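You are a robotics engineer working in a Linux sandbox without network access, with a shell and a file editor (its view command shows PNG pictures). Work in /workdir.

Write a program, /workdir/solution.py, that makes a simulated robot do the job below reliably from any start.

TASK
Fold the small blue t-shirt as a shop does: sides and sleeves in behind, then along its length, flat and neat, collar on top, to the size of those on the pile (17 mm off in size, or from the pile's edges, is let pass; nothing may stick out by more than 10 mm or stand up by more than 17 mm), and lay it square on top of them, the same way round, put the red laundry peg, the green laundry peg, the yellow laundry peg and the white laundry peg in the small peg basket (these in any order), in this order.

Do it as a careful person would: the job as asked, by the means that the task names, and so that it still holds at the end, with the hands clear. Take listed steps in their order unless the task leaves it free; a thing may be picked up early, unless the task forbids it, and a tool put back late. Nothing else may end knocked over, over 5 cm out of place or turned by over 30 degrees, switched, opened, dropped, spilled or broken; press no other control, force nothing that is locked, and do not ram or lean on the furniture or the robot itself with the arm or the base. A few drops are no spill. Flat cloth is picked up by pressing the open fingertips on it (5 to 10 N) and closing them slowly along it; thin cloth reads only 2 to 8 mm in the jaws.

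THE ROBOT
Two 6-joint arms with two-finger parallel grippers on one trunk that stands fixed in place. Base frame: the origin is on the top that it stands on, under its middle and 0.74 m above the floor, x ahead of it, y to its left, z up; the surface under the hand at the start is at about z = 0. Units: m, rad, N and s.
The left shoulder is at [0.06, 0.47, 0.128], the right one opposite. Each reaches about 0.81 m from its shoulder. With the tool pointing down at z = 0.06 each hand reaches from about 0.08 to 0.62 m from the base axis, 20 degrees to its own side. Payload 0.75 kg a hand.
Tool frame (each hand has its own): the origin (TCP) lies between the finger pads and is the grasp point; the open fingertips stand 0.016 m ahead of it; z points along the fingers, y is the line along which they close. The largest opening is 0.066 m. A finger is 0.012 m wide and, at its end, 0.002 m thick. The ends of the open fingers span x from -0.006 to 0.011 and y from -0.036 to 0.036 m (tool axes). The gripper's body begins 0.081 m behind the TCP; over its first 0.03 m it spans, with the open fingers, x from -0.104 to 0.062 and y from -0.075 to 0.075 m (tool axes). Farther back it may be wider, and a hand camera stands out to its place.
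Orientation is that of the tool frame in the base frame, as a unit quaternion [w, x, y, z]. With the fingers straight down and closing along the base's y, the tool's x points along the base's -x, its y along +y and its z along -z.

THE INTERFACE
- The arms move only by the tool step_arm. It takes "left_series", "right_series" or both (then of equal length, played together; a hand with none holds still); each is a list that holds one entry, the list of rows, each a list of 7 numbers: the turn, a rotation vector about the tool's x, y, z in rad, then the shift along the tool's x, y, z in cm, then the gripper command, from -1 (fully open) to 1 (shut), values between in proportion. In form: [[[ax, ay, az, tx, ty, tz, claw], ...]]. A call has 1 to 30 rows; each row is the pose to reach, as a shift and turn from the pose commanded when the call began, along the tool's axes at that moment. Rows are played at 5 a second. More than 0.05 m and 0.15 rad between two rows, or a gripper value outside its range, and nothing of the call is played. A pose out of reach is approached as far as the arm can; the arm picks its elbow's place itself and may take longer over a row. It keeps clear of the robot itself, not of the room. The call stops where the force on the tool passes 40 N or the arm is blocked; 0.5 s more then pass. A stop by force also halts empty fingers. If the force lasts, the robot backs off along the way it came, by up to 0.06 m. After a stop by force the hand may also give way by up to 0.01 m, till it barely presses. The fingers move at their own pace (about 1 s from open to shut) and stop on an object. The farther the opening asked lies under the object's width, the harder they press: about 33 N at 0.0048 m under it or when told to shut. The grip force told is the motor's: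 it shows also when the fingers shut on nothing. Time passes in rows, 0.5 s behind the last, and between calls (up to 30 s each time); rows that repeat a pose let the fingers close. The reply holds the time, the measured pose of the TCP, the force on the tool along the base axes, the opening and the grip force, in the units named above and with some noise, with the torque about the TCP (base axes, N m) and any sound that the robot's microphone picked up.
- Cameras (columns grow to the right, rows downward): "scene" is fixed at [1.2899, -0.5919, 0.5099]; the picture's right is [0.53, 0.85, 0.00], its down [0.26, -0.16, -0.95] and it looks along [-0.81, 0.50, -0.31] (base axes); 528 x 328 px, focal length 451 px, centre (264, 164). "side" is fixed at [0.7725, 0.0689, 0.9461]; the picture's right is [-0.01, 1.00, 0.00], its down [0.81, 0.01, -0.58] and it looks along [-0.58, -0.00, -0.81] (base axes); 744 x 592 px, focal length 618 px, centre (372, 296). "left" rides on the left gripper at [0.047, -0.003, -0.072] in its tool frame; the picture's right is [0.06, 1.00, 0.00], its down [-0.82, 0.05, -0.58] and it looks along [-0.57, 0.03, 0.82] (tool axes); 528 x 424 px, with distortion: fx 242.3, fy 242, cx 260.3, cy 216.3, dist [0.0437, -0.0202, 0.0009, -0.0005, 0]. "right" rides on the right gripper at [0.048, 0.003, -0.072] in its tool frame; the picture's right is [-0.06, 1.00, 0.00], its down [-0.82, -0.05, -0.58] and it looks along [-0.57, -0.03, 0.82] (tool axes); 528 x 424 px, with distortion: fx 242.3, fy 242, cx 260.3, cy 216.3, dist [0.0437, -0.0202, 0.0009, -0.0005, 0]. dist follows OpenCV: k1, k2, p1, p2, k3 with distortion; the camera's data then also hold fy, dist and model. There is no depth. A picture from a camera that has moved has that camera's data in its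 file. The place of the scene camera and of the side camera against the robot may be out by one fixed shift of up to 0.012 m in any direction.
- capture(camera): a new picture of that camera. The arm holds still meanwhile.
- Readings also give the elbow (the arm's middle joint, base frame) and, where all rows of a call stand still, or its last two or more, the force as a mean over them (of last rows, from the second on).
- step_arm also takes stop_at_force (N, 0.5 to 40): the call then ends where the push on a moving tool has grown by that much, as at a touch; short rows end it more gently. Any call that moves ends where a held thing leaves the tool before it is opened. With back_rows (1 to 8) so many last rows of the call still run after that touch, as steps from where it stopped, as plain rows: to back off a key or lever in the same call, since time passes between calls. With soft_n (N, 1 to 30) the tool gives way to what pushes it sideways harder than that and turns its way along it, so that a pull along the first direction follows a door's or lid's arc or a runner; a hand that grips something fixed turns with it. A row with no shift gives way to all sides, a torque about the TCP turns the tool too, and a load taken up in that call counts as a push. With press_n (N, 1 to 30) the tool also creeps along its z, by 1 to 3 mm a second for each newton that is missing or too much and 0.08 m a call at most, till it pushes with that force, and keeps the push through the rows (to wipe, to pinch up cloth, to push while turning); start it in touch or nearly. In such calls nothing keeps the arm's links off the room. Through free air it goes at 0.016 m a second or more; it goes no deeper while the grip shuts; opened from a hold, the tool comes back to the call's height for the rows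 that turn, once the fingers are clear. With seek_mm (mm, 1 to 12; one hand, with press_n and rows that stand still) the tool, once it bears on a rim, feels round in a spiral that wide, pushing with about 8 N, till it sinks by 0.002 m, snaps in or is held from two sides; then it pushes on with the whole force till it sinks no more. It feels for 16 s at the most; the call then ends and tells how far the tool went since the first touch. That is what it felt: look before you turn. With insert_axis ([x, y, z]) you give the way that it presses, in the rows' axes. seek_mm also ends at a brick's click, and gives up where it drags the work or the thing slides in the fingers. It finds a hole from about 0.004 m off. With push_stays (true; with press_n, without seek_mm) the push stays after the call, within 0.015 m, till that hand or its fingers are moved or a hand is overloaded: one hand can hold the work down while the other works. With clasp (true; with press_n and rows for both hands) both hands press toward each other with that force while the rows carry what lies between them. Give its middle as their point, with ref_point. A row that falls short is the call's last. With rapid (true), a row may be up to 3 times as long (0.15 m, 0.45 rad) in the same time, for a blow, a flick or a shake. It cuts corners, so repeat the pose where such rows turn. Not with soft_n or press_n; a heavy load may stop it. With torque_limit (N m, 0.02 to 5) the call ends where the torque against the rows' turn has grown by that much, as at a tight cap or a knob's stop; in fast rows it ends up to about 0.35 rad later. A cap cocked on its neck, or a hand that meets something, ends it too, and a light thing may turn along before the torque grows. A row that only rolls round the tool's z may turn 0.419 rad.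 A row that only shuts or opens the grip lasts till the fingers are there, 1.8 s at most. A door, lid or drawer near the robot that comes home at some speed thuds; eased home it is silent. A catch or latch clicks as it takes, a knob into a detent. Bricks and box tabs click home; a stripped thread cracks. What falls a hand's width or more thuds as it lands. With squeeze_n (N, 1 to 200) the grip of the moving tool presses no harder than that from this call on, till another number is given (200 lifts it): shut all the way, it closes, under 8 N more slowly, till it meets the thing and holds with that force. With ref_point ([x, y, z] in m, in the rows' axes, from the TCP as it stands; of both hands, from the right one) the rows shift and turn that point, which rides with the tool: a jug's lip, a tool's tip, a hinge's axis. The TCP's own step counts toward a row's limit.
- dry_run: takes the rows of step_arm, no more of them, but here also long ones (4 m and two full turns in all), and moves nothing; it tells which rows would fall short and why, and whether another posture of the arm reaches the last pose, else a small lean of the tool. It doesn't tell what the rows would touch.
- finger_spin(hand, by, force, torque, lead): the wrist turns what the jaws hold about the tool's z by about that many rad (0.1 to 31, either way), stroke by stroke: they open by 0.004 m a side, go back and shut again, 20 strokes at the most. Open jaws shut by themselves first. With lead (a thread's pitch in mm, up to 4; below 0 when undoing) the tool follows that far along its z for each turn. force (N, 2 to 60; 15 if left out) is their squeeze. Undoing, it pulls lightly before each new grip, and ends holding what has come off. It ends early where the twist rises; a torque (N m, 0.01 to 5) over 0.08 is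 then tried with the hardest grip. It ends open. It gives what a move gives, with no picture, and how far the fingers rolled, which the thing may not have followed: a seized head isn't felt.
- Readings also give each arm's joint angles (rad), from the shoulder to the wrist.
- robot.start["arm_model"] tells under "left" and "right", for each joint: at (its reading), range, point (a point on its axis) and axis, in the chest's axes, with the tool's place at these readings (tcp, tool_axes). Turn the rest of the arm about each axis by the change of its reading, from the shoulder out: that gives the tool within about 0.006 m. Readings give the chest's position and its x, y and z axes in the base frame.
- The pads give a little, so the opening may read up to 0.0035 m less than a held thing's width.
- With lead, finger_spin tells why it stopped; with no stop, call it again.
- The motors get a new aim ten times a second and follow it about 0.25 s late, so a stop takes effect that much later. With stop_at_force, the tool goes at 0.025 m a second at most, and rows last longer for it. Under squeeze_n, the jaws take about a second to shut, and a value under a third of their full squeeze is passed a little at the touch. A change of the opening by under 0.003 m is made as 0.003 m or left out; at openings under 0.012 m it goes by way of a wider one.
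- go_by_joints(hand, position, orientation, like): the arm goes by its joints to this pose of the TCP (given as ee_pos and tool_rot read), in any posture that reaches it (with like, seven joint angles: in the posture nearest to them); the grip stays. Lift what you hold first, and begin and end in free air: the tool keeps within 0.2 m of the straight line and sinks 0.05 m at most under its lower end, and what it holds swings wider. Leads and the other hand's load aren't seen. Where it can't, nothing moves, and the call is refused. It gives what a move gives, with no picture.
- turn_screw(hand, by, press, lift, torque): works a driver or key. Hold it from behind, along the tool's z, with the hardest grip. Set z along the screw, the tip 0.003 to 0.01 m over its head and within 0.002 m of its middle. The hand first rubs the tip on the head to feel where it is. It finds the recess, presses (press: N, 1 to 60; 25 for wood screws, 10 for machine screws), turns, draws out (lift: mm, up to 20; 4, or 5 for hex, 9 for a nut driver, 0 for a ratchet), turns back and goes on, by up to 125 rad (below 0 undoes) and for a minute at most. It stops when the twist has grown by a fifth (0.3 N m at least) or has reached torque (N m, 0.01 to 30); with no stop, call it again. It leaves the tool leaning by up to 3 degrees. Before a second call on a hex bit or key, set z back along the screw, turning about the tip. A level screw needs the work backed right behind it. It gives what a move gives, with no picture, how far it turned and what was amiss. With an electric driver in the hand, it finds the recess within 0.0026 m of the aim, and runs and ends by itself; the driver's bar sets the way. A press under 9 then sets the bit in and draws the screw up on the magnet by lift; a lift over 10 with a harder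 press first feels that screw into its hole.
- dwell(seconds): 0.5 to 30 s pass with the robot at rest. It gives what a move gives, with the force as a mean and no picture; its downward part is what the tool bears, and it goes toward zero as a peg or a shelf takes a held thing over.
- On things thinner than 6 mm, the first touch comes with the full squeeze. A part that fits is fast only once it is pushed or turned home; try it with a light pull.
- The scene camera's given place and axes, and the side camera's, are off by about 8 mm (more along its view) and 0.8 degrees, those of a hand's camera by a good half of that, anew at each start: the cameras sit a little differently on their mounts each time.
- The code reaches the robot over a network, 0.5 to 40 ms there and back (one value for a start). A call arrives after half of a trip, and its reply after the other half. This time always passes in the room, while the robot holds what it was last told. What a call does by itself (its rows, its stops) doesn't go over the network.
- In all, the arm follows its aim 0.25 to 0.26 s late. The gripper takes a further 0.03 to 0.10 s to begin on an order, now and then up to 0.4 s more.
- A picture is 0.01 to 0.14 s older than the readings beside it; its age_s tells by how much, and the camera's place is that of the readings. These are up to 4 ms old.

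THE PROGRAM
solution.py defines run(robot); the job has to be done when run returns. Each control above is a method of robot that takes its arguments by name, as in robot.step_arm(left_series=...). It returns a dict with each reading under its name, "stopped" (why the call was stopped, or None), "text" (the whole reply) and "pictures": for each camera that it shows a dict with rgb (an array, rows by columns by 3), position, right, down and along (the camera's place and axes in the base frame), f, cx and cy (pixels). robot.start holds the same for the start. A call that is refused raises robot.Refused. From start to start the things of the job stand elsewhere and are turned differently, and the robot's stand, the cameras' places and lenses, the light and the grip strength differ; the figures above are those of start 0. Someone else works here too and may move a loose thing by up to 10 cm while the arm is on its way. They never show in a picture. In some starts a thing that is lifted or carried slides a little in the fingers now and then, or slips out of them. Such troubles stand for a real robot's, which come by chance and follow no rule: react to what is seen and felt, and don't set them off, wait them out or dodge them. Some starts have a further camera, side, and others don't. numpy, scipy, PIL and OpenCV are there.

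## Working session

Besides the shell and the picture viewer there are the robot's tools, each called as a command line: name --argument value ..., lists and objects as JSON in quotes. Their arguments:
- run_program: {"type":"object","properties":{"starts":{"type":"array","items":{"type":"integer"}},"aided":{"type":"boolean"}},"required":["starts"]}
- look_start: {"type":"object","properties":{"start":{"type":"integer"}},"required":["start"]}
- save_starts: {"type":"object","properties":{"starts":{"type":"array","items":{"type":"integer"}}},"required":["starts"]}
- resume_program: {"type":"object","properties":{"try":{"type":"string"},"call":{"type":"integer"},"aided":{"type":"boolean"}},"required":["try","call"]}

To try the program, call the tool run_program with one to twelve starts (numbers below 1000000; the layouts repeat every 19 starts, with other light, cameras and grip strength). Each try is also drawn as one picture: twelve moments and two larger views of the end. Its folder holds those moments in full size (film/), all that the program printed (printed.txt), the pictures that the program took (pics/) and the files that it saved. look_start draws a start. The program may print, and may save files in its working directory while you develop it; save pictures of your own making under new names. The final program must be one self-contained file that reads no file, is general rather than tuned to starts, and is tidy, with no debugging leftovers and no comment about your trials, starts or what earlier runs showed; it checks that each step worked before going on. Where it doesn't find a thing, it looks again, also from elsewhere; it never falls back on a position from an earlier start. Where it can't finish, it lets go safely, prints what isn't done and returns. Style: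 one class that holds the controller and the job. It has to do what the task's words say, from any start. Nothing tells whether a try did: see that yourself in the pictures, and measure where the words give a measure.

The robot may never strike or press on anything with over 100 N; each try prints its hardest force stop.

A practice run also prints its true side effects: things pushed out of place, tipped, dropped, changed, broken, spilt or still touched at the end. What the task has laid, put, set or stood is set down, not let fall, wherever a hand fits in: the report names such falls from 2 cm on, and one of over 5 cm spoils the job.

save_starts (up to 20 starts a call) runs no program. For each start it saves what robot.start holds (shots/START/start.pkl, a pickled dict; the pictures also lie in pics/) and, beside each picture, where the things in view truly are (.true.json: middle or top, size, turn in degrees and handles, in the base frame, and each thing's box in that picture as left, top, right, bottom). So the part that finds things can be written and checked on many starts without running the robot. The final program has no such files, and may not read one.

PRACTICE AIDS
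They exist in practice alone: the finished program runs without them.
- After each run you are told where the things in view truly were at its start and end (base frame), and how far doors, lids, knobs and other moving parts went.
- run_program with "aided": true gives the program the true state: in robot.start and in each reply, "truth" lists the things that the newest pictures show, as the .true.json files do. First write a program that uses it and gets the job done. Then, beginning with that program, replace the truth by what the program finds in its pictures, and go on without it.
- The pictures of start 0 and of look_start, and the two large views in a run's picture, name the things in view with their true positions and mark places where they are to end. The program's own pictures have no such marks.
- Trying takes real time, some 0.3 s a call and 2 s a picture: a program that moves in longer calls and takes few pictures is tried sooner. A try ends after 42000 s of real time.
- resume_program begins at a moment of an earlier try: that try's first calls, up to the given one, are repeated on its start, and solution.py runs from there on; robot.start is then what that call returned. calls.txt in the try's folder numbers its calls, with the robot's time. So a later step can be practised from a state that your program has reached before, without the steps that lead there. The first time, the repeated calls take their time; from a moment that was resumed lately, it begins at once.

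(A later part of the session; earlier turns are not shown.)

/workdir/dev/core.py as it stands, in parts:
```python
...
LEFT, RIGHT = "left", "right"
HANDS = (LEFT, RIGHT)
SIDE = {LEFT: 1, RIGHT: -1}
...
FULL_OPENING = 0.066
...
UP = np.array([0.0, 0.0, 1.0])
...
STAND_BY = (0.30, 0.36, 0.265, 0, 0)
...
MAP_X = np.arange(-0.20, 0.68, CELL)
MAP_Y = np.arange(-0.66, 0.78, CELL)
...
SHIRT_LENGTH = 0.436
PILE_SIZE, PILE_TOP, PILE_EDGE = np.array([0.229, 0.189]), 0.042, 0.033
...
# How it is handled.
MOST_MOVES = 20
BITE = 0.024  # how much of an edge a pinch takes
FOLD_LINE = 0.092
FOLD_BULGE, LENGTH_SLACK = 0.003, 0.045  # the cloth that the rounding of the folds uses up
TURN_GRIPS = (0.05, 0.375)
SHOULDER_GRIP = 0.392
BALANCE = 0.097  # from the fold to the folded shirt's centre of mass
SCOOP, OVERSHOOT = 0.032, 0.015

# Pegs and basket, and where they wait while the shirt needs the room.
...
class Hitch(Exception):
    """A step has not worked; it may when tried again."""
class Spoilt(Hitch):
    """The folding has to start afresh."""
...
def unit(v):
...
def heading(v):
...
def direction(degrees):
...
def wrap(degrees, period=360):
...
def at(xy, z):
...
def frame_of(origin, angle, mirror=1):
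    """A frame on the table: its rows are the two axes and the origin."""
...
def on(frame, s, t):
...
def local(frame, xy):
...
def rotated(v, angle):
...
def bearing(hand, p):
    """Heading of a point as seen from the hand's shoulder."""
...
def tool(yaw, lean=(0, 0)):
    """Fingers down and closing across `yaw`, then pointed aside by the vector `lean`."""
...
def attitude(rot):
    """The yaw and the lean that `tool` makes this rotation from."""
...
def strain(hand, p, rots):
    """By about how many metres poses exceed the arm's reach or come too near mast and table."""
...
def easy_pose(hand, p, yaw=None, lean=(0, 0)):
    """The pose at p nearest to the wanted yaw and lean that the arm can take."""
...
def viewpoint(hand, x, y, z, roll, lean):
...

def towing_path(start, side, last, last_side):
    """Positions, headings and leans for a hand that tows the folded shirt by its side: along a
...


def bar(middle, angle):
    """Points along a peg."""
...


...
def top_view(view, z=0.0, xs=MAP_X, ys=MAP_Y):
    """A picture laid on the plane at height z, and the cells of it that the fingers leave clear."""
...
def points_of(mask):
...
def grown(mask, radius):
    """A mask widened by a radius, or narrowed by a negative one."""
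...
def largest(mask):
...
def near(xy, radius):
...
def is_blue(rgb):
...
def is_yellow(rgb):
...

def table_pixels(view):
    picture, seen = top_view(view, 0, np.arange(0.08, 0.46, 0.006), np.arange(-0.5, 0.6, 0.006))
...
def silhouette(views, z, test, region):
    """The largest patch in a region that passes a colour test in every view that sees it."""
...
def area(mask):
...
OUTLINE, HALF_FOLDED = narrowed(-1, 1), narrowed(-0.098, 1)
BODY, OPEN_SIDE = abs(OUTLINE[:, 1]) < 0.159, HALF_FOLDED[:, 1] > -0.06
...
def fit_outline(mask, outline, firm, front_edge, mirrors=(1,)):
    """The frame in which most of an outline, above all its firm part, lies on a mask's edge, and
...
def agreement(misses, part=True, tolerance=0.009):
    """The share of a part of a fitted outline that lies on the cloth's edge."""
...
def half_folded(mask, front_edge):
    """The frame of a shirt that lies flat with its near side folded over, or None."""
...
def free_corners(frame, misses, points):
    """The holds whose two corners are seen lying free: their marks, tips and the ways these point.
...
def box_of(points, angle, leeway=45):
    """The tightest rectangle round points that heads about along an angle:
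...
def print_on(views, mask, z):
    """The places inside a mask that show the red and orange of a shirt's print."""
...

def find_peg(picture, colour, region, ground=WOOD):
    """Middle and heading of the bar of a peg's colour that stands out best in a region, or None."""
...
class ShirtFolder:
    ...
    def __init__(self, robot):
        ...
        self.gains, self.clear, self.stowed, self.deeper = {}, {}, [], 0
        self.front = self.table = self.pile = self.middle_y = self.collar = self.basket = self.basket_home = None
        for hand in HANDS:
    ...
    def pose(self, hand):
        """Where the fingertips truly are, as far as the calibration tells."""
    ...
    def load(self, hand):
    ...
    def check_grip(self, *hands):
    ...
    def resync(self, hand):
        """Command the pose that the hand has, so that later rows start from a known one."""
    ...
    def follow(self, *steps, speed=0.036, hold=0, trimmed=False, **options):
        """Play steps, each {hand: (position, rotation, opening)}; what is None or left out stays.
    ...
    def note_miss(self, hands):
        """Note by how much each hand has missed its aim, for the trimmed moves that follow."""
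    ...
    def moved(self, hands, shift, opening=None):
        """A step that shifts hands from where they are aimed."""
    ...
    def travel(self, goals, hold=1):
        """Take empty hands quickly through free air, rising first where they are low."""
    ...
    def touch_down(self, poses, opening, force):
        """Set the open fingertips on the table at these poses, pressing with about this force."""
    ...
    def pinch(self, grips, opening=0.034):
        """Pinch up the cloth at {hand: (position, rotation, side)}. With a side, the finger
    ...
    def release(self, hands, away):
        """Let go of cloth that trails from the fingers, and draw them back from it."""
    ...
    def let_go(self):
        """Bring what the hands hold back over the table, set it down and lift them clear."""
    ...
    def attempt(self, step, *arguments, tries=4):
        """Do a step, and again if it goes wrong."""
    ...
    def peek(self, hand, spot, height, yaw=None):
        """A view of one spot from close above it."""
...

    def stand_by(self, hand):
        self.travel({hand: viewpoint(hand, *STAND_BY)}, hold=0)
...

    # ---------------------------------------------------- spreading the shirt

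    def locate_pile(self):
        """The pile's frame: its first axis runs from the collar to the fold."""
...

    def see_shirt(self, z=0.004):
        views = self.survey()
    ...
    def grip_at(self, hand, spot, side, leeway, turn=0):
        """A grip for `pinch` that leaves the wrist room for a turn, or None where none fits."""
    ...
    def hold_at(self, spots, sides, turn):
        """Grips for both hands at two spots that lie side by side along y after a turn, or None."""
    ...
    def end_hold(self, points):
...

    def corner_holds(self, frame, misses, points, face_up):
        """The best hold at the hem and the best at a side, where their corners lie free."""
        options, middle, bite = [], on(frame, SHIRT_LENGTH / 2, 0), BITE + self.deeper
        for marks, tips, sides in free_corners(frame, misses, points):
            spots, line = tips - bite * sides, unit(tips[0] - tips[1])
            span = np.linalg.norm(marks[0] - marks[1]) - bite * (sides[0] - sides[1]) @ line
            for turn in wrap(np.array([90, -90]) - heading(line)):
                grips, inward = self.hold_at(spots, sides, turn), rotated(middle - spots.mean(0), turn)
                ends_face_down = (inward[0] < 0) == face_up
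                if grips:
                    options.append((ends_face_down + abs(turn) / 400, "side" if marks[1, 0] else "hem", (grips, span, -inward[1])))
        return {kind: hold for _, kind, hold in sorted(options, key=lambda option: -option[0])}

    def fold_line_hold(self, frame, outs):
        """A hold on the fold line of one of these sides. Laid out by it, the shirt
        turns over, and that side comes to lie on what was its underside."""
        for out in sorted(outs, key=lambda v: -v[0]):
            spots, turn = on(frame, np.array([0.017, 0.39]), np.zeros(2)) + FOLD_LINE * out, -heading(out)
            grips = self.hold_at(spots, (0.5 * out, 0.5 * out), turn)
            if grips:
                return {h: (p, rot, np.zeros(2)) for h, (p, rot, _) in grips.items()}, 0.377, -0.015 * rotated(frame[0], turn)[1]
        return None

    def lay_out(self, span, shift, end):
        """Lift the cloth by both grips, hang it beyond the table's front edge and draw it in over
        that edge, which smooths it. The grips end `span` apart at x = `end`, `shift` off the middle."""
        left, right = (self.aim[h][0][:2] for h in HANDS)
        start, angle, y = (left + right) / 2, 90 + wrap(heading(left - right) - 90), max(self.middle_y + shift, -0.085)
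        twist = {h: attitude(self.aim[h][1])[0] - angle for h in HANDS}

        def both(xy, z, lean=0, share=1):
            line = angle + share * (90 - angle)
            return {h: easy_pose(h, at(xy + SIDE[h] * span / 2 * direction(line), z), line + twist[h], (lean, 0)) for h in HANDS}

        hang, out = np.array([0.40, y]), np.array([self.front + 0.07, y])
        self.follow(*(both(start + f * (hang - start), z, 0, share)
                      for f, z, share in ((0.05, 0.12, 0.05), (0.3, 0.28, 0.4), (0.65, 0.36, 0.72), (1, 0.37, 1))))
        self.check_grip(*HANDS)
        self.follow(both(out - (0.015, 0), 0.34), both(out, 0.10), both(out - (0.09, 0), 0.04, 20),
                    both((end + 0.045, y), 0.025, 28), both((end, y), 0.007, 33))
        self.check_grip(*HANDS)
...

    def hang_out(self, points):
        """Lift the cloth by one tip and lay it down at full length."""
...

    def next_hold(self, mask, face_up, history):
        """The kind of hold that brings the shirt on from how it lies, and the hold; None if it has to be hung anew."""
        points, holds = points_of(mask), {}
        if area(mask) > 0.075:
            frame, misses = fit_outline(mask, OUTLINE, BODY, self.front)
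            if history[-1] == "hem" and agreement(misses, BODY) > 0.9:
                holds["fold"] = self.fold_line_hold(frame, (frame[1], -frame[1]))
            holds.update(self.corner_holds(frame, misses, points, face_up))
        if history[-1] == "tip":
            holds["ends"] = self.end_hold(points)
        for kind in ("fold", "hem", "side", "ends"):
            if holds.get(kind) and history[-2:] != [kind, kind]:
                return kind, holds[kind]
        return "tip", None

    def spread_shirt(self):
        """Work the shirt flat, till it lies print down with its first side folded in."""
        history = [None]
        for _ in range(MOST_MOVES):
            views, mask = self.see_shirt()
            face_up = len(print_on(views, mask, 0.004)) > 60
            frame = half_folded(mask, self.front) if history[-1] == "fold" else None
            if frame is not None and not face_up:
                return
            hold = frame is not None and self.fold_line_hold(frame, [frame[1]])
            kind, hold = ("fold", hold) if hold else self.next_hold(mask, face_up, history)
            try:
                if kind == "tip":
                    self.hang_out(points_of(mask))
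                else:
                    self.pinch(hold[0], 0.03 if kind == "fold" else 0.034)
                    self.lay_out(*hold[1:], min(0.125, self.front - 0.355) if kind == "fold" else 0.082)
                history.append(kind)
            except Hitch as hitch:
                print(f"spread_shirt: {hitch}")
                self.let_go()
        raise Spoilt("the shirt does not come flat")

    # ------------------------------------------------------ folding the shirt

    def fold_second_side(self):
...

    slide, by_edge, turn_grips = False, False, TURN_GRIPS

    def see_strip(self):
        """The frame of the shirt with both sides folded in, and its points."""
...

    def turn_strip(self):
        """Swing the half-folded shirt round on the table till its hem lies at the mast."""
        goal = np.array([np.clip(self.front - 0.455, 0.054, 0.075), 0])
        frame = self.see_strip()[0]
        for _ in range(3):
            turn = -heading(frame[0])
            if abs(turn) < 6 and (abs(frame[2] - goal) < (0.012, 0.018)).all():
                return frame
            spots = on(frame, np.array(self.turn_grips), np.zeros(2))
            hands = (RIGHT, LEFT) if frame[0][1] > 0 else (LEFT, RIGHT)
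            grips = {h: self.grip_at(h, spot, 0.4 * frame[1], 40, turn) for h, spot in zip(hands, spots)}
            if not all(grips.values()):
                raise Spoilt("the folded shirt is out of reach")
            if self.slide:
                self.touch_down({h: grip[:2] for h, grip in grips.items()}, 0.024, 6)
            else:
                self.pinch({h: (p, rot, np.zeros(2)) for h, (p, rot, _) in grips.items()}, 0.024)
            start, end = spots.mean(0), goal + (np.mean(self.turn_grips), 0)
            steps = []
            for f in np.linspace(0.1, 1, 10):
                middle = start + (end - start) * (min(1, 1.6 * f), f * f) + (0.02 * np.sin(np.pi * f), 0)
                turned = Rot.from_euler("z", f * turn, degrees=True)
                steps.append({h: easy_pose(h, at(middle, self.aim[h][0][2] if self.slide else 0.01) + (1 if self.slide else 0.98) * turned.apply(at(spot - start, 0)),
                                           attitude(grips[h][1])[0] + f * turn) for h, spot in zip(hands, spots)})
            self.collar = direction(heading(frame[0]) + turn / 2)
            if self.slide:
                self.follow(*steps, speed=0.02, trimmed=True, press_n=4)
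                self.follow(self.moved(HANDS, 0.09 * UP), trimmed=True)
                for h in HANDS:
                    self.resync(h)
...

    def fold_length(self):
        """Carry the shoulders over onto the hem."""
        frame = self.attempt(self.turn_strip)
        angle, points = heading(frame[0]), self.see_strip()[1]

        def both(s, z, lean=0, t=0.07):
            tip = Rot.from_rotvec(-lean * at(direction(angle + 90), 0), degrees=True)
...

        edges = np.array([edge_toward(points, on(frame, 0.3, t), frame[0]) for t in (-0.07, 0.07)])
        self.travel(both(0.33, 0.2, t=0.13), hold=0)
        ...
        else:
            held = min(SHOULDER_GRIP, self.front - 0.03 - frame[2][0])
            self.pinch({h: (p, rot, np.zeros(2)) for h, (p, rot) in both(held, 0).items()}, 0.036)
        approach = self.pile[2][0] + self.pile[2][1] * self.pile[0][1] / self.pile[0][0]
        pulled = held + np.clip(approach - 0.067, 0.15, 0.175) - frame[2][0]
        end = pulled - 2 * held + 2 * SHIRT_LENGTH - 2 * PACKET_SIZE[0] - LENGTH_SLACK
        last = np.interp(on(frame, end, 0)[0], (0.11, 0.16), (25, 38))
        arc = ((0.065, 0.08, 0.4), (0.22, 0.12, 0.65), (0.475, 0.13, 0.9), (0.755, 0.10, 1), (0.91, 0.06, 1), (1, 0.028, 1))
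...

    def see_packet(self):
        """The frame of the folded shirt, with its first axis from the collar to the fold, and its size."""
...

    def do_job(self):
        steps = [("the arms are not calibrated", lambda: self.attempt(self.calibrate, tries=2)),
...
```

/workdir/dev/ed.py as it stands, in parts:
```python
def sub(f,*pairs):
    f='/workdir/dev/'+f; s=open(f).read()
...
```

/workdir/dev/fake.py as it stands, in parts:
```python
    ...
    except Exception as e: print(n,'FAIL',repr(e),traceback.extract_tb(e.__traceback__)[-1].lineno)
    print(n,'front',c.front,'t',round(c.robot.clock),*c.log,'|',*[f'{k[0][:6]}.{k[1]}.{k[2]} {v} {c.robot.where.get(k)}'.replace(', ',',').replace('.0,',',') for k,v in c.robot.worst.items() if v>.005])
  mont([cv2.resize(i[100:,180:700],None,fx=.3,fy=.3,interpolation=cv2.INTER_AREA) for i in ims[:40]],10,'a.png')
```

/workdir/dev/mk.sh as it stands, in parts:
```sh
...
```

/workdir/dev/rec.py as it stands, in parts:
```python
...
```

View /workdir/dev/a.png

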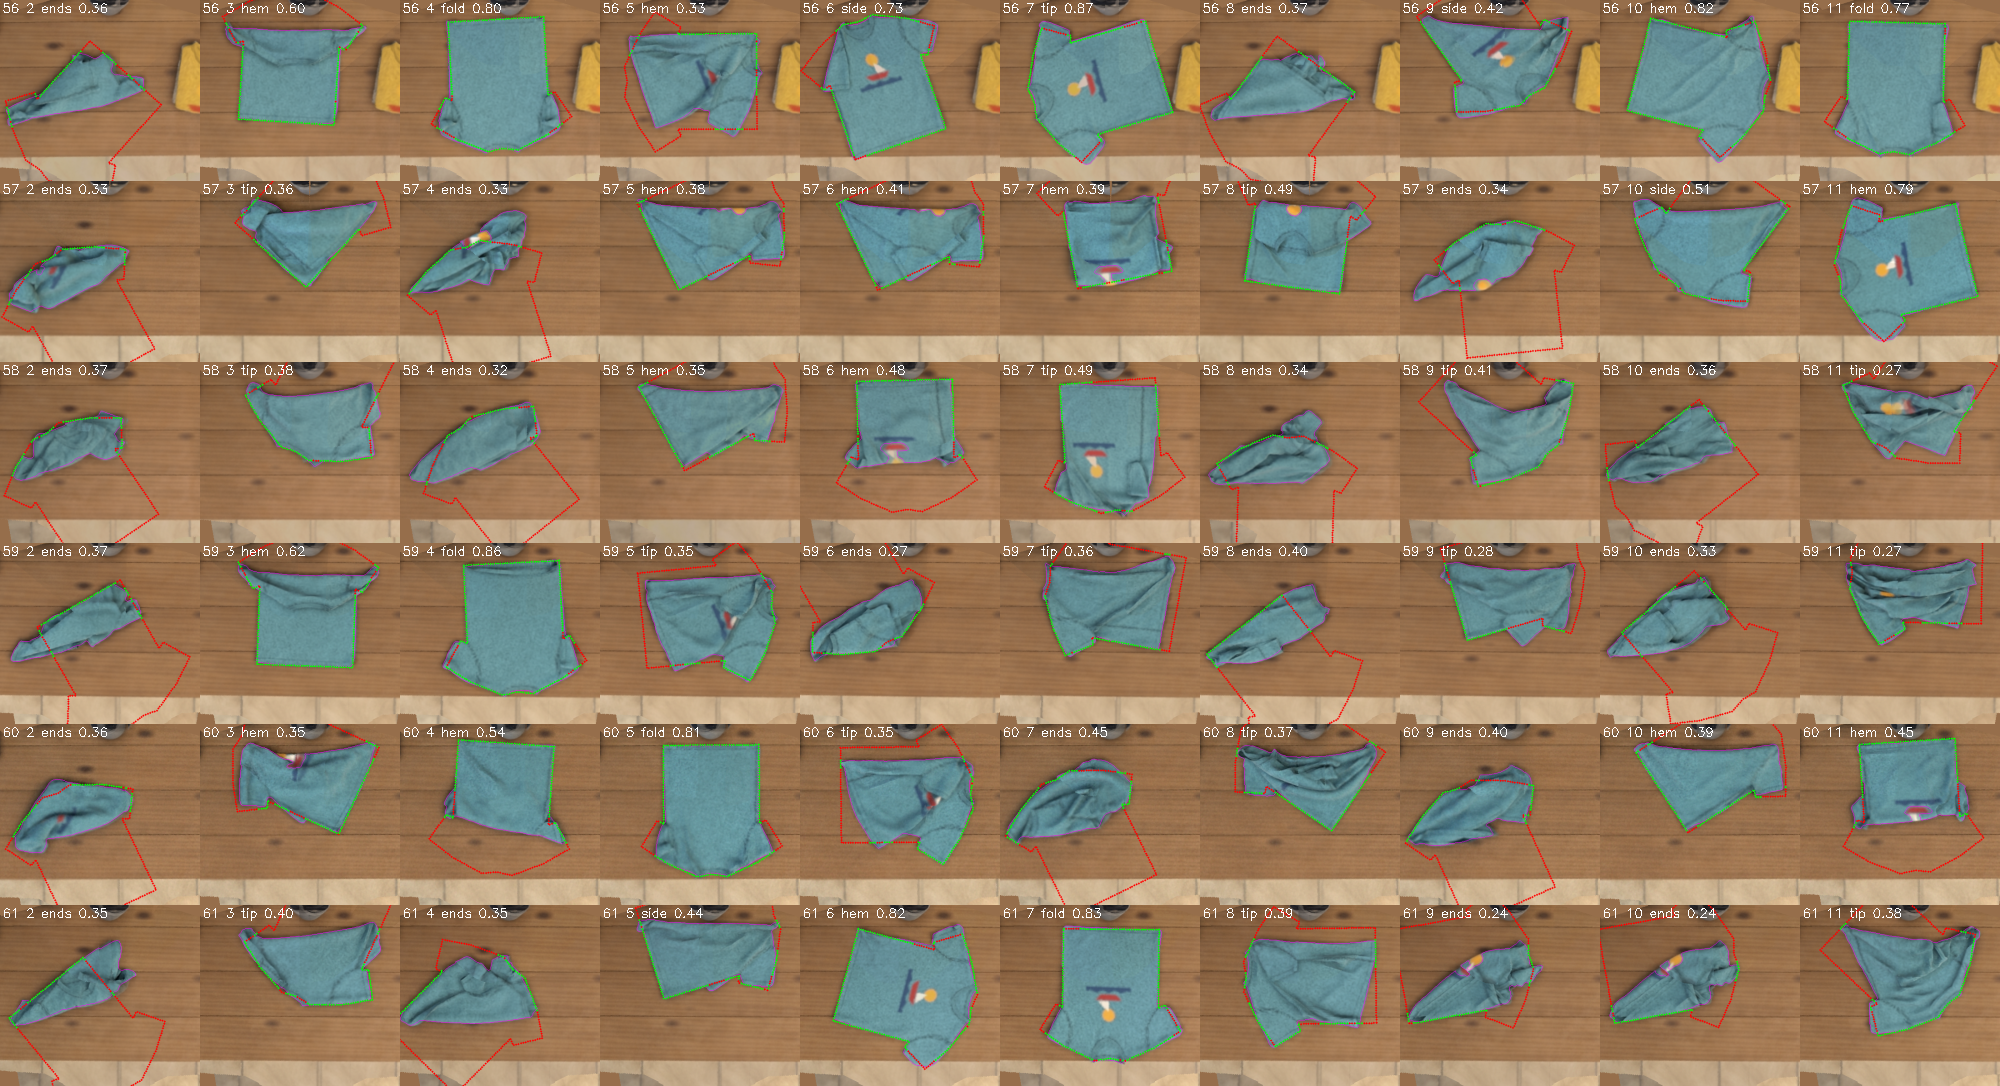

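```bash
cd /workdir/dev; cp -r parts parts_023; cat > t.py <<'E'
from ed import *
sub(A,('''BITE = 0.024  #''','''BITE = 0.021  #'''),('MOST_MOVES = 20','MOST_MOVES = 22'),
 ('TURN_GRIPS = (0.05, 0.375)','TURN_GRIPS = (0.045, 0.405)'),
 ('''BALANCE = 0.097  # from the fold to the folded shirt's centre of mass
SCOOP, OVERSHOOT = 0.032, 0.015
''','''SCOOP, SCOOP_LEAN, SCOOP_INSET = 0.028, 30, 0.036
PUSH_LEAN = 30
'''))
between(A,'def towing_path','def bar(','''def steady_turn(frame, shift, turn, shares):
    """Frames along the arc that shifts a frame and turns it by an angle."""
    return [frame_of(frame[2] + f * rotated(shift, (f - 1) * turn / 2), heading(frame[0]) + f * turn) for f in shares]


def push_plan(pile, goal, way):
    """The frames that a push takes the pile through toward a goal, and the point to push at.
    The push goes along `way`, one of the pile's own axes, and can steer it only so far."""
    across, depth, angle = rotated(way, 90), abs(way) @ PILE_SIZE / 2, heading(pile[0])
    turn, shift = wrap(heading(goal[0]) - angle), goal[2] - pile[2]
    ahead = max(shift @ rotated(way, angle + turn / 2), 0.005)
    turn = np.clip(turn, -300 * ahead, 300 * ahead)
    aside = np.clip(shift @ rotated(across, angle + turn / 2), -0.5 * ahead, 0.5 * ahead)
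    room = abs(across) @ PILE_SIZE / 2 - 0.07
    offset = np.clip(-(0.0064 * np.radians(turn) + depth * aside) / ahead, -room, room)
    frames = steady_turn(pile, rotated(ahead * way + aside * across, angle + turn / 2), turn, np.linspace(0, 1, 2 + int(ahead / 0.03)))
    return frames, offset * across - (depth + 0.005) * way


def pushing_poses(hand, frames, point, way, flip):
    """The hand's poses for a push, from just before the pile and as far as the arm can follow."""
    poses = []
    for frame, gap in [(frames[0], 0.03)] + [(frame, 0) for frame in frames]:
        ahead, p = way @ frame[:2], at(on(frame, *(point - gap * way)), 0.01)
        rot = tool(heading(ahead) + flip, PUSH_LEAN * ahead)
        if strain(hand, p, rot):
            break
        poses.append((p, rot))
    return poses


''')
sub(B,('def find_peg(','''def relief(views, middle, floor):
    """Heights of the top view's cells round a spot, found by where the views agree."""
    rows, cols = (np.flatnonzero(abs(axis - c) < 0.16) for axis, c in zip((MAP_X, MAP_Y), middle))
    levels, misfits = floor + np.arange(-0.003, 0.06, 0.0015), []
    for z in levels:
        pictures, seen = zip(*(top_view(view, z, MAP_X[rows], MAP_Y[cols]) for view in views))
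        grain, seen = np.array([texture(p) for p in pictures]), np.array([grown(s, -0.008) for s in seen])[..., None]
        count = seen.sum(0)
        scatter = ((grain - (grain * seen).sum(0) / np.maximum(count, 1)) ** 2 * seen).sum(0) / np.maximum(count - 1, 1)
        misfits.append(cv2.GaussianBlur(np.where(count[..., 0] > 1, scatter.sum(-1), 1), (0, 0), 4))
    heights = np.full((len(MAP_X), len(MAP_Y)), np.nan)
    best = levels[cv2.medianBlur(np.argmin(misfits, 0).astype(np.uint8), 5)]
    heights[np.ix_(rows, cols)] = np.where(np.min(misfits, 0) < 0.45, best, np.nan)
    return heights


def find_peg('''),('def table_pixels(','''def texture(rgb):
    """A picture's fine pattern, with even contrast."""
    light = np.log(rgb.astype(np.float32) + 8)
    fine = cv2.GaussianBlur(light, (0, 0), 0.7) - cv2.GaussianBlur(light, (0, 0), 4)
    return fine / np.sqrt(cv2.GaussianBlur((fine * fine).sum(-1), (0, 0), 4) + 1e-4)[..., None]


def table_pixels('''))
sub(C,('''    def stand_by(''','''    def inspect(self, spot, floor=0.0):
        """Views of a spot from four places close above it."""
        self.stand_by(RIGHT)
        yaw = np.clip(bearing(LEFT, spot), -60, 0)
        return [self.peek(LEFT, spot + rotated(np.array(offset), yaw), 0.26 + floor, yaw)
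                for offset in ((0.06, 0), (0.01, 0.07), (-0.03, 0), (0.01, -0.07))]

    def stand_by('''),('self.front = self.table = self.pile = self.middle_y = self.collar = self.basket = self.basket_home = None',
 'self.front = self.table = self.middle_y = self.collar = None\n        self.pile = self.pile_home = self.basket = self.basket_home = None'))
between(D,'    def locate_pile','    def see_shirt','')
sub(D,('    # ---------------------------------------------------- spreading the shirt\n','''    # ------------------------------------------------------------- the pile

    def locate_pile(self, test=is_yellow):
        """The pile's frame: its first axis runs from the collar to the fold."""
        spot, angle = (np.array([0.3, 0.42]), 0) if self.pile is None else (self.pile[2], heading(self.pile[0]))
        self.stand_by(RIGHT)
        for height in (0.30, 0.36, 0.30, 0.36):
            mask = silhouette([self.peek(LEFT, spot, height)], PILE_EDGE, test, near(spot, 0.25))
            if mask.any():
                frame = box_of(points_of(mask), angle)[0]
                if 0.03 < area(mask) < 0.06 and np.linalg.norm(frame[2] - spot) < 0.04:
                    self.pile = frame
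                    return
                spot = frame[2]
        raise Hitch("the pile is not in full view")

    def push_pile(self, goal, way):
        """Slide the pile toward a goal with the open fingertips low against its side."""
        frames, point = push_plan(self.pile, goal, way)
        options = [(hand, pushing_poses(hand, frames, point, way, flip)) for hand in HANDS for flip in (0, 180)]
        hand, poses = max(options, key=lambda option: len(option[1]))
        if len(poses) < 3:
            raise Hitch("the pile's side is out of reach")
        self.travel({h: (poses[0][0] + 0.11 * UP, poses[0][1], FULL_OPENING) if h == hand else viewpoint(h, *STAND_BY) for h in HANDS}, hold=0)
        self.follow({hand: (poses[0][0] + 0.012 * UP,)}, hold=1)
        self.note_miss([hand])
        self.pile = frames[len(poses) - 2]
        self.follow(*({hand: pose} for pose in poses), speed=0.016, hold=1, trimmed=True)
        back = -0.02 * way @ self.pile[:2]
        self.follow(self.moved([hand], at(back, 0.004)), self.moved([hand], at(1.5 * back, 0.11)), trimmed=True)

    def move_pile(self, goal, leeway, test=is_yellow):
        """Push the pile till it is within `leeway` of a goal, along it and across it."""
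        for _ in range(7):
            self.locate_pile(test)
            miss = local(goal, self.pile[2])
            if (abs(miss) < leeway).all():
                return
            axis = int(abs(miss[1]) >= leeway[1])
            self.push_pile(goal, -np.sign(miss[axis]) * np.eye(2)[axis])
        raise Hitch("the pile does not come to its place")

    # ---------------------------------------------------- spreading the shirt
'''))
between(D,'    def corner_holds','    def hang_out','''    def corner_holds(self, frame, misses, points, face_up):
        """The holds at the hem or at a side whose corners lie free, best first:
        whether the shirt would end print down, the hold's kind, and the hold."""
        options, middle, bite = [], on(frame, SHIRT_LENGTH / 2, 0), BITE + self.deeper
        for marks, tips, sides in free_corners(frame, misses, points):
            spots, line = tips - bite * sides, unit(tips[0] - tips[1])
            span = np.linalg.norm(marks[0] - marks[1]) - bite * (sides[0] - sides[1]) @ line
            for turn in wrap(np.array([90, -90]) - heading(line)):
                grips, inward = self.hold_at(spots, sides, turn), rotated(middle - spots.mean(0), turn)
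                if grips:
                    options.append(((inward[0] < 0) == face_up, "side" if marks[1, 0] else "hem", (grips, span, -inward[1]), abs(turn)))
        return [option[:3] for option in sorted(options, key=lambda option: (option[0], option[1], option[3]))]

    hem_sweep = False

    def fold_line_hold(self, frame, outs):
        """A hold on the fold line of one of these sides. Laid out by it, the shirt
        turns over, and that side comes to lie on what was its underside."""
        for out in sorted(outs, key=lambda v: -v[0]):
            along = np.array([0.022 if self.hem_sweep else 0.028, 0.39])
            spots, turn = on(frame, along, np.zeros(2)) + FOLD_LINE * out, -heading(out)
            grips = self.hold_at(spots, (-frame[0] if self.hem_sweep else 0.5 * out, 0.5 * out), turn)
            if grips:
                grips = {h: (p, rot, side * (side @ side > 0.5)) for h, (p, rot, side) in grips.items()}
                return grips, along[1] - along[0] + 0.004, -0.015 * rotated(frame[0], turn)[1]
        return None

    def lay_out(self, span, shift, end, top):
        """Lift the cloth by both grips, hang it beyond the table's front edge and draw it in over
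        that edge, which smooths it. The grips end `span` apart at x = `end`, `shift` off the middle."""
        left, right = (self.aim[h][0][:2] for h in HANDS)
        start, angle, y = (left + right) / 2, 90 + wrap(heading(left - right) - 90), max(self.middle_y + shift, -0.085)
        twist = {h: attitude(self.aim[h][1])[0] - angle for h in HANDS}

        def both(xy, z, lean=0, share=1):
            line = angle + share * (90 - angle)
            return {h: easy_pose(h, at(xy + SIDE[h] * span / 2 * direction(line), z), line + twist[h], (lean, 0)) for h in HANDS}

        hang, out = np.array([0.42, y]), np.array([self.front + 0.07, y])
        self.follow(*(both(start + f * (hang - start), z, 0, share)
                      for f, z, share in ((0.05, 0.12, 0.05), (0.3, 0.28, 0.4), (0.65, top - 0.03, 0.72), (1, top, 1))))
        self.check_grip(*HANDS)
        self.follow(both(out - (0.01, 0), top - 0.01), {**both(out, top - 0.03), "rows": 3}, both(out, 0.25), both(out, 0.10),
                    both(out - (0.09, 0), 0.04, 20), both((end + 0.045, y), 0.025, 28), both((end, y), 0.007, 33))
        self.check_grip(*HANDS)
        self.release(HANDS, np.array([-1.0, 0]))

''')
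between(D,'    def next_hold','    # ------------------------------------------------------ folding','''    def next_hold(self, mask, face_up, history):
        """The kind of hold that brings the shirt on from how it lies, and the hold; None if it has to be hung anew."""
        points, options = points_of(mask), []
        if area(mask) > 0.075:
            frame, misses = fit_outline(mask, OUTLINE, BODY, self.front)
            flat = agreement(misses, BODY) > 0.84 and area(mask) > 0.135
            if flat or "tip" in history[-4:]:
                options = [(kind, hold) for down, kind, hold in self.corner_holds(frame, misses, points, face_up) if not (flat and down)]
            if flat:
                options.insert(0 if face_up else len(options), ("fold", self.fold_line_hold(frame, (frame[1], -frame[1]))))
        if history[-1] == "tip":
            options.append(("ends", self.end_hold(points)))
        return next((option for option in options if option[1]), ("tip", None))

    def spread_shirt(self):
        """Work the shirt flat, till it lies print down with its first side folded in."""
        history = [None]
        for _ in range(MOST_MOVES):
            views, mask = self.see_shirt()
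            face_up = len(print_on(views, mask, 0.004)) > 60
            frame = half_folded(mask, self.front) if history[-1] == "fold" else None
            if frame is not None and not face_up:
                return
            hold = frame is not None and self.fold_line_hold(frame, [frame[1]])
            kind, hold = ("fold", hold) if hold else self.next_hold(mask, face_up, history)
            try:
                if kind == "tip":
                    self.hang_out(points_of(mask))
                elif kind == "fold":
                    self.pinch(hold[0], 0.038 if self.hem_sweep else 0.052)
                    self.lay_out(*hold[1:], min(0.125, self.front - 0.355), 0.38)
                else:
                    self.pinch(hold[0])
                    self.lay_out(*hold[1:], 0.082, 0.39 if kind == "ends" else 0.46)
                history.append(kind)
            except Hitch as hitch:
                print(f"spread_shirt: {hitch}")
                self.let_go()
        raise Spoilt("the shirt does not come flat")

''')
sub(D,('    slide, by_edge, turn_grips = False, False, TURN_GRIPS\n\n',''))
between(D,'    def turn_strip','    def fold_length','''    def turn_strip(self):
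        """Press on both ends of the half-folded shirt and slide it round till its hem lies at the mast."""
        goal = np.array([np.clip(self.front - 0.455, 0.054, 0.075), 0])
        for _ in range(4):
            frame, points = self.see_strip()
            turn = -heading(frame[0])
            if abs(turn) < 6 and (abs(frame[2] - goal) < (0.012, 0.018)).all():
                return frame
            spots = on(frame, np.array(TURN_GRIPS), np.zeros(2))
            hands = (RIGHT, LEFT) if frame[0][1] > 0 else (LEFT, RIGHT)
            grips = {h: self.grip_at(h, spot, 0.4 * frame[1], 40, turn) for h, spot in zip(hands, spots)}
            if not all(grips.values()):
                raise Spoilt("the folded shirt is out of reach")
            self.touch_down({h: grip[:2] for h, grip in grips.items()}, 0.024, 6)
            start, end = spots.mean(0), goal + (np.mean(TURN_GRIPS), 0)
            steps = []
            for f in np.linspace(0.1, 1, 10):
                middle = start + (end - start) * (min(1, 1.6 * f), f * f) + (0.02 * np.sin(np.pi * f) * abs(turn) / 90, 0)
                steps.append({h: easy_pose(h, at(middle + rotated(spot - start, f * turn), self.aim[h][0][2]), attitude(grips[h][1])[0] + f * turn)
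                              for h, spot in zip(hands, spots)})
            self.collar = direction(heading(frame[0]) + turn / 2)
            self.follow(*steps, speed=0.02, trimmed=True, press_n=4)
            self.collar = direction(0)
            self.follow(self.moved(HANDS, 0.09 * UP), trimmed=True)
            for h in HANDS:
                self.resync(h)
        raise Hitch("the shirt does not lie straight")

''')
between(D,'    def fold_length','        def both(s, z, lean=0, t=0.07)','''    def fold_length(self):
        """Carry the shoulders over onto the hem."""
        frame = self.attempt(self.turn_strip)
        angle = heading(frame[0])

''')
between(D,'        edges = np.array([edge_toward','        end = pulled - 2','''        held = min(SHOULDER_GRIP, self.front - 0.03 - frame[2][0])
        self.travel(both(0.33, 0.2, t=0.13), hold=0)
        self.pinch({h: (p, rot, np.zeros(2)) for h, (p, rot) in both(held, 0).items()}, 0.036)
        pulled = held + 0.108 - frame[2][0]
''')
sub(D,("last = np.interp(on(frame, end, 0)[0], (0.11, 0.16), (25, 38))","last = np.interp(on(frame, end, 0)[0], (0.09, 0.11, 0.16), (18, 25, 38))"))
between(D,'    def see_packet','    def do_job','''    def see_packet(self, spot, floor=0.0):
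        """The folded shirt's frame, with its first axis from the collar to the fold, its size, and its bumps."""
        views = self.inspect(spot, floor)
        mask = silhouette(views, floor + 0.015, is_blue, near(spot, 0.2))
        if area(mask) < 0.02:
            raise Spoilt("the folded shirt is not where it was laid")
        frame, size = box_of(points_of(mask), heading(-self.collar))
        if (abs(size - PILE_SIZE) > 0.025).any():
            raise Spoilt("the folded shirt is not of the pile's size")
        self.collar = -frame[0]
        heights = np.where(grown(mask, -0.012), relief(views, spot, floor), np.nan)
        return frame, size, heights

    def smooth(self, spot, floor=0.0):
        """Press down what stands up on the folded shirt; tells its frame and size."""
        for left in reversed(range(3)):
            frame, size, heights = self.see_packet(spot, floor)
            spot, limit = frame[2], np.nanmedian(heights) + 0.009
            if not left or np.nanmax(heights) < limit:
                return frame, size
            for _ in range(3):
                if np.nanmax(heights) > limit:
                    bump = points_of(largest(heights > np.nanmax(heights) - 0.002)).mean(0)
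                    self.touch_down({LEFT: easy_pose(LEFT, at(bump, floor + 0.012), heading(frame[0]) - 90)}, 0.024, 8)
                    self.follow({LEFT: (None,)}, hold=2, trimmed=True)
                    self.follow(self.moved([LEFT], 0.07 * UP), trimmed=True)
                    heights[near(bump, 0.035)] = np.nan

    # ----------------------------------------------------- stacking the shirt

    def fetch_pile(self, frame, size):
        """Push the pile round in front of the folded shirt, where both hands reach it."""
        if self.pile_home is None:
            self.locate_pile()
            self.pile_home = self.pile
        nearest = on(frame, size[0] / 2, 0)[0] + PILE_SIZE[0] / 2 + 0.024
        x = np.clip(self.front - 0.06, nearest, nearest + 0.012)
        if self.pile[2][1] > 0.1:
            self.move_pile(frame_of((x, 0.235), 0), (0.008, 0.03))
        self.move_pile(frame_of((x, frame[2][1]), 0), (0.03, 0.014))

    def lay_on_pile(self, frame, size):
        """Scoop up both sides of the folded shirt near its fold, and draw it up onto the pile."""
        cos, sin = direction(SCOOP_LEAN)

        def jaws(frame, opening, z, shut=False):
            t, step = size[1] / 2 - SCOOP + opening / 2 * cos, {}
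            for h in HANDS:
                p = at(on(frame, size[0] / 2 - SCOOP_INSET, SIDE[h] * t), z + opening / 2 * sin + felt.get(h, 0))
                step[h] = (p, tool(heading(frame[0]), -SCOOP_LEAN * SIDE[h] * frame[1]), 0 if shut else opening)
            return step

        felt = {}
        self.touch_down({h: pose[:2] for h, pose in jaws(frame, 0.064, 0).items()}, 0.064, 5)
        felt = {h: self.aim[h][0][2] - pose[0][2] for h, pose in jaws(frame, 0.064, 0).items()}
        self.follow({**jaws(frame, 0.014, 0), "rows": 6, "ramp": True}, jaws(frame, 0.008, 0.001, True),
                    {**jaws(frame, 0.008, 0.02, True), "rows": 2}, trimmed=True)
        self.check_grip(*HANDS)
        felt = {}
        shares, heights = zip((0, 0.07), (0.12, 0.105), (0.3, 0.115), (0.5, 0.115), (0.7, 0.10), (0.85, 0.08), (0.95, 0.065))
        way = steady_turn(frame, self.pile[2] - frame[2], wrap(heading(self.pile[0]) - heading(frame[0])), shares)
        self.follow(*(jaws(f, 0.008, z, True) for f, z in zip(way, heights)), speed=0.018, hold=1, trimmed=True)
        self.check_grip(*HANDS)
        self.note_miss(HANDS)
        self.follow({**jaws(self.pile, 0.008, PILE_TOP + 0.005, True), "rows": 2}, jaws(self.pile, 0.016, PILE_TOP + 0.005),
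                    {**jaws(self.pile, 0.064, PILE_TOP + 0.005), "rows": 5, "ramp": True}, trimmed=True)
        self.follow({h: (self.aim[h][0] + at(0.02 * SIDE[h] * self.pile[1], 0.09),) for h in HANDS}, trimmed=True)
        self.collar = -self.pile[0]

    def stack_shirt(self):
        frame, size = self.smooth(np.array([0.19, 0]))
        self.attempt(self.fetch_pile, frame, size)
        self.lay_on_pile(*self.see_packet(frame[2])[:2])
        self.see_packet(self.pile[2], PILE_TOP)
        self.attempt(self.move_pile, self.pile_home, (0.02, 0.02), is_cloth)
        self.smooth(self.pile[2], PILE_TOP)

    def fold_shirt(self):
        self.spread_shirt()
        for step in (self.fold_second_side, self.fold_length):
            self.attempt(step)

''')
sub(B,('def texture(','''def is_cloth(rgb):
    return is_blue(rgb) | is_yellow(rgb)


def texture('''))
E
python t.py; bash mk.sh
cat > t1.py <<'E'
import sys; sys.path.insert(0,'/workdir/dev')
from m import *
for run,idx in ((50,(7,8,9,10)),(51,(4,6)),(52,(8,)),(53,(3,4,7)),(55,(4,5)),(56,(4,6,7,10,11)),(57,(11,)),(58,(7,)),(61,(6,7))):
    S,st=sees('/workdir/runs/023_start%d'%run)
    for i in idx:
        s=S[i-1]; fr,mi=fit_outline(s['mask'],OUTLINE,BODY,st['front']); print(run,i,'%.2f %.3f'%(agreement(mi,BODY),area(s['mask'])),s['truth']['small blue t-shirt']['lies_open'],end=' | ')
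E
python t1.py
```

```text
1477 core.py
50 7 0.55 0.082 0.57 | 50 8 0.89 0.138 0.91 | 50 9 0.92 0.138 0.91 | 50 10 0.46 0.111 0.74 | 51 4 0.68 0.140 0.93 | 51 6 0.96 0.136 0.91 | 52 8 0.52 0.117 0.76 | 53 3 0.71 0.110 0.74 | 53 4 0.99 0.146 0.98 | 53 7 0.80 0.111 0.73 | 55 4 0.77 0.144 0.95 | 55 5 0.95 0.139 0.92 | 56 4 0.98 0.144 0.94 | 56 6 0.91 0.136 0.91 | 56 7 0.95 0.149 0.98 | 56 10 0.90 0.144 0.95 | 56 11 0.98 0.140 0.91 | 57 11 0.91 0.149 0.99 | 58 7 0.61 0.124 0.82 | 61 6 0.89 0.148 0.99 | 61 7 0.95 0.146 0.96 | 
```

```bash
cd /workdir/dev; sed -i 's/area(mask) > 0.135/area(mask) > 0.128/' parts/d_job.py; bash mk.sh; cat > fake2.py <<'E'
import sys,pickle; sys.path.insert(0,'/workdir/dev')
from fake import *
class F(ShirtFolder):
    def __init__(s,front,pile):
        super().__init__(Robot()); s.friction={h:np.zeros(6)+1e-9 for h in HANDS}; s.sag={h:np.zeros(6) for h in HANDS}; s.log=[]; s.front=front; s.pile=pile; s.middle_y=0
        s.travel({h:viewpoint(h,*STAND_BY) for h in HANDS})
    def look(s,h): return None
    def locate_pile(s,*a): s.stand_by(RIGHT); s.peek(LEFT,s.pile[2],.3)
    def push_pile(s,g,w):
        s.robot.tag='push'; super().push_pile(g,w); s.log.append(f"{'L' if s.aim[LEFT][0][2]<.2 else 'R'}{np.round(s.pile[2]*100).astype(int).tolist()}@{heading(s.pile[0]):.0f}".replace(' ',''))
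    def turn_strip(s): return frame_of((np.clip(s.front-.455,.054,.075),0),0)
    def check_grip(s,*h): s.ends=s.aim[LEFT][0][0]
    def see_packet(s,spot,floor=0):
        s.robot.tag='insp'; s.inspect(spot,floor); s.robot.tag='lay'; return frame_of(spot,0),np.array([.229,.19]),np.zeros(3)
for n,front,pile in pickle.load(open('piles.pkl','rb'))[:19]:
    c=F(front,pile)
    try:
        c.robot.tag='len'; c.fold_length(); c.log.append('end%.3f'%c.ends); c.stack_shirt()
    except Exception as e: print(n,'FAIL',repr(e),traceback.extract_tb(e.__traceback__)[-1].lineno)
    print(n,'%.3f'%front,pile[2],*c.log,'|',*[f'{k[0][:6]}.{k[1]}.{k[2]} {v} {c.robot.where.get(k)}'.replace(', ',',').replace('.0,',',') for k,v in c.robot.worst.items() if v>.005])
for front in (.466,.525):
  for span,top,tw in ((.29,.46,45),(.29,.46,-45),(.31,.46,0),(.465,.39,90),(.37,.38,90),(.37,.38,180)):
   for shift in (-.06,.04):
    c=F(front,pile); c.robot.tag='x'; c.travel({h:easy_pose(h,at((.3,SIDE[h]*span/2),.012),-SIDE[h]*tw) for h in HANDS}); c.robot.worst={}; t=c.robot.clock
    c.lay_out(span,shift,.082,top); print(front,span,tw,shift,'%.0fs'%(c.robot.clock-t),*[f'{k[1]}.{k[2]} {v} {c.robot.where.get(k)}'.replace(', ',',').replace('.0,',',') for k,v in c.robot.worst.items() if v>.005],end=' ; ')
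E
python fake2.py
```

```text
1477 core.py
move_pile: the pile's side is out of reach
move_pile: the pile's side is out of reach
move_pile: the pile's side is out of reach
move_pile: the pile's side is out of reach
38 FAIL Hitch("the pile's side is out of reach") 1128
38 0.513 [0.305 0.524] end0.095 L[45,24]@0 L[45,0]@0 R[41,15]@1 |
move_pile: the pile's side is out of reach
move_pile: the pile's side is out of reach
move_pile: the pile's side is out of reach
move_pile: the pile's side is out of reach
39 FAIL Hitch("the pile's side is out of reach") 1128
39 0.522 [0.319 0.43 ] end0.095 L[42,23]@0 L[46,24]@0 L[46,0]@0 R[41,14]@1 |
move_pile: the pile's side is out of reach
move_pile: the pile's side is out of reach
move_pile: the pile's side is out of reach
move_pile: the pile's side is out of reach
40 FAIL Hitch("the pile's side is out of reach") 1128
40 0.508 [0.303 0.54 ] end0.095 L[36,26]@-0 L[45,24]@-0 L[45,0]@-0 R[37,21]@-12 |
move_pile: the pile's side is out of reach
move_pile: the pile's side is out of reach
move_pile: the pile's side is out of reach
move_pile: the pile's side is out of reach
41 FAIL Hitch("the pile's side is out of reach") 1128
41 0.513 [0.353 0.476] end0.095 L[45,24]@0 L[45,0]@0 R[43,14]@3 |
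move_pile: the pile's side is out of reach
move_pile: the pile's side is out of reach
move_pile: the pile's side is out of reach
move_pile: the pile's side is out of reach
43 FAIL Hitch("the pile's side is out of reach") 1128
43 0.513 [0.299 0.367] end0.095 L[36,24]@0 L[45,24]@0 L[45,0]@0 R[38,17]@-0 |
move_pile: the pile's side is out of reach
move_pile: the pile's side is out of reach
move_pile: the pile's side is out of reach
move_pile: the pile's side is out of reach
44 FAIL Hitch("the pile's side is out of reach") 1128
44 0.519 [0.308 0.573] end0.095 L[38,25]@0 L[46,24]@0 L[46,0]@0 R[37,21]@-10 |
move_pile: the pile's side is out of reach
move_pile: the pile's side is out of reach
move_pile: the pile's side is out of reach
move_pile: the pile's side is out of reach
45 FAIL Hitch("the pile's side is out of reach") 1128
45 0.513 [0.328 0.399] end0.095 L[41,24]@-0 L[45,24]@-0 L[45,0]@-0 R[40,17]@-1 |
move_pile: the pile's side is out of reach
move_pile: the pile's side is out of reach
move_pile: the pile's side is out of reach
move_pile: the pile's side is out of reach
46 FAIL Hitch("the pile's side is out of reach") 1128
46 0.472 [0.301 0.394] end0.099 L[38,24]@0 L[44,24]@0 L[44,0]@0 R[38,17]@-1 |
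move_pile: the pile's side is out of reach
move_pile: the pile's side is out of reach
move_pile: the pile's side is out of reach
move_pile: the pile's side is out of reach
47 FAIL Hitch("the pile's side is out of reach") 1128
47 0.522 [0.338 0.58 ] end0.095 L[45,24]@0 L[46,0]@0 R[44,12]@3 |
move_pile: the pile's side is out of reach
move_pile: the pile's side is out of reach
move_pile: the pile's side is out of reach
move_pile: the pile's side is out of reach
48 FAIL Hitch("the pile's side is out of reach") 1128
48 0.520 [0.323 0.539] end0.095 L[41,24]@0 L[46,24]@0 L[46,0]@0 R[39,18]@-7 |
move_pile: the pile's side is out of reach
move_pile: the pile's side is out of reach
move_pile: the pile's side is out of reach
move_pile: the pile's side is out of reach
49 FAIL Hitch("the pile's side is out of reach") 1128
49 0.525 [0.304 0.464] end0.095 L[45,24]@0 L[46,0]@0 R[43,11]@4 |
move_pile: the pile's side is out of reach
move_pile: the pile's side is out of reach
move_pile: the pile's side is out of reach
move_pile: the pile's side is out of reach
50 FAIL Hitch("the pile's side is out of reach") 1128
50 0.519 [0.321 0.523] end0.095 L[46,24]@0 L[46,0]@0 R[42,15]@-0 |
move_pile: the pile's side is out of reach
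move_pile: the pile's side is out of reach
move_pile: the pile's side is out of reach
move_pile: the pile's side is out of reach
51 FAIL Hitch("the pile's side is out of reach") 1128
51 0.525 [0.355 0.496] end0.095 L[46,24]@0 L[46,0]@0 R[43,15]@1 |
move_pile: the pile's side is out of reach
move_pile: the pile's side is out of reach
move_pile: the pile's side is out of reach
move_pile: the pile's side is out of reach
52 FAIL Hitch("the pile's side is out of reach") 1128
52 0.517 [0.311 0.584] end0.095 L[45,24]@-0 L[46,0]@-0 R[41,17]@-2 |
move_pile: the pile's side is out of reach
move_pile: the pile's side is out of reach
move_pile: the pile's side is out of reach
move_pile: the pile's side is out of reach
53 FAIL Hitch("the pile's side is out of reach") 1128
53 0.466 [0.3   0.399] end0.105 L[37,24]@0 L[44,24]@0 L[44,0]@0 R[37,20]@-2 |
move_pile: the pile's side is out of reach
move_pile: the pile's side is out of reach
move_pile: the pile's side is out of reach
move_pile: the pile's side is out of reach
54 FAIL Hitch("the pile's side is out of reach") 1128
54 0.516 [0.309 0.402] end0.095 L[36,25]@0 L[46,24]@0 L[46,0]@0 R[37,21]@-8 |
move_pile: the pile's side is out of reach
move_pile: the pile's side is out of reach
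move_pile: the pile's side is out of reach
move_pile: the pile's side is out of reach
55 FAIL Hitch("the pile's side is out of reach") 1128
55 0.522 [0.33  0.587] end0.095 L[45,24]@0 L[46,0]@0 R[45,12]@4 |
fetch_pile: the pile's side is out of reach
fetch_pile: the pile's side is out of reach
fetch_pile: the pile's side is out of reach
fetch_pile: the pile's side is out of reach
56 FAIL Hitch("the pile's side is out of reach") 1128
56 0.519 [0.26  0.315] end0.095 L[27,29]@-6 |
move_pile: the pile's side is out of reach
move_pile: the pile's side is out of reach
move_pile: the pile's side is out of reach
move_pile: the pile's side is out of reach
57 FAIL Hitch("the pile's side is out of reach") 1128
57 0.513 [0.307 0.526] end0.095 L[45,24]@0 L[45,0]@0 R[42,15]@1 |
0.466 0.29 45 -0.06 13s ; 0.466 0.29 45 0.04 12s ; 0.466 0.29 -45 -0.06 13s ; 0.466 0.29 -45 0.04 13s ; 0.466 0.31 0 -0.06 13s ; 0.466 0.31 0 0.04 13s ; 0.466 0.465 90 -0.06 11s ; 0.466 0.465 90 0.04 11s ; 0.466 0.37 90 -0.06 12s ; 0.466 0.37 90 0.04 11s ; 0.466 0.37 180 -0.06 12s ; 0.466 0.37 180 0.04 11s ; 0.525 0.29 45 -0.06 14s ; 0.525 0.29 45 0.04 13s ; 0.525 0.29 -45 -0.06 14s ; 0.525 0.29 -45 0.04 14s ; 0.525 0.31 0 -0.06 14s ; 0.525 0.31 0 0.04 13s ; 0.525 0.465 90 -0.06 12s ; 0.525 0.465 90 0.04 12s ; 0.525 0.37 90 -0.06 12s ; 0.525 0.37 90 0.04 12s ; 0.525 0.37 180 -0.06 12s ; 0.525 0.37 180 0.04 12s ; 
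```

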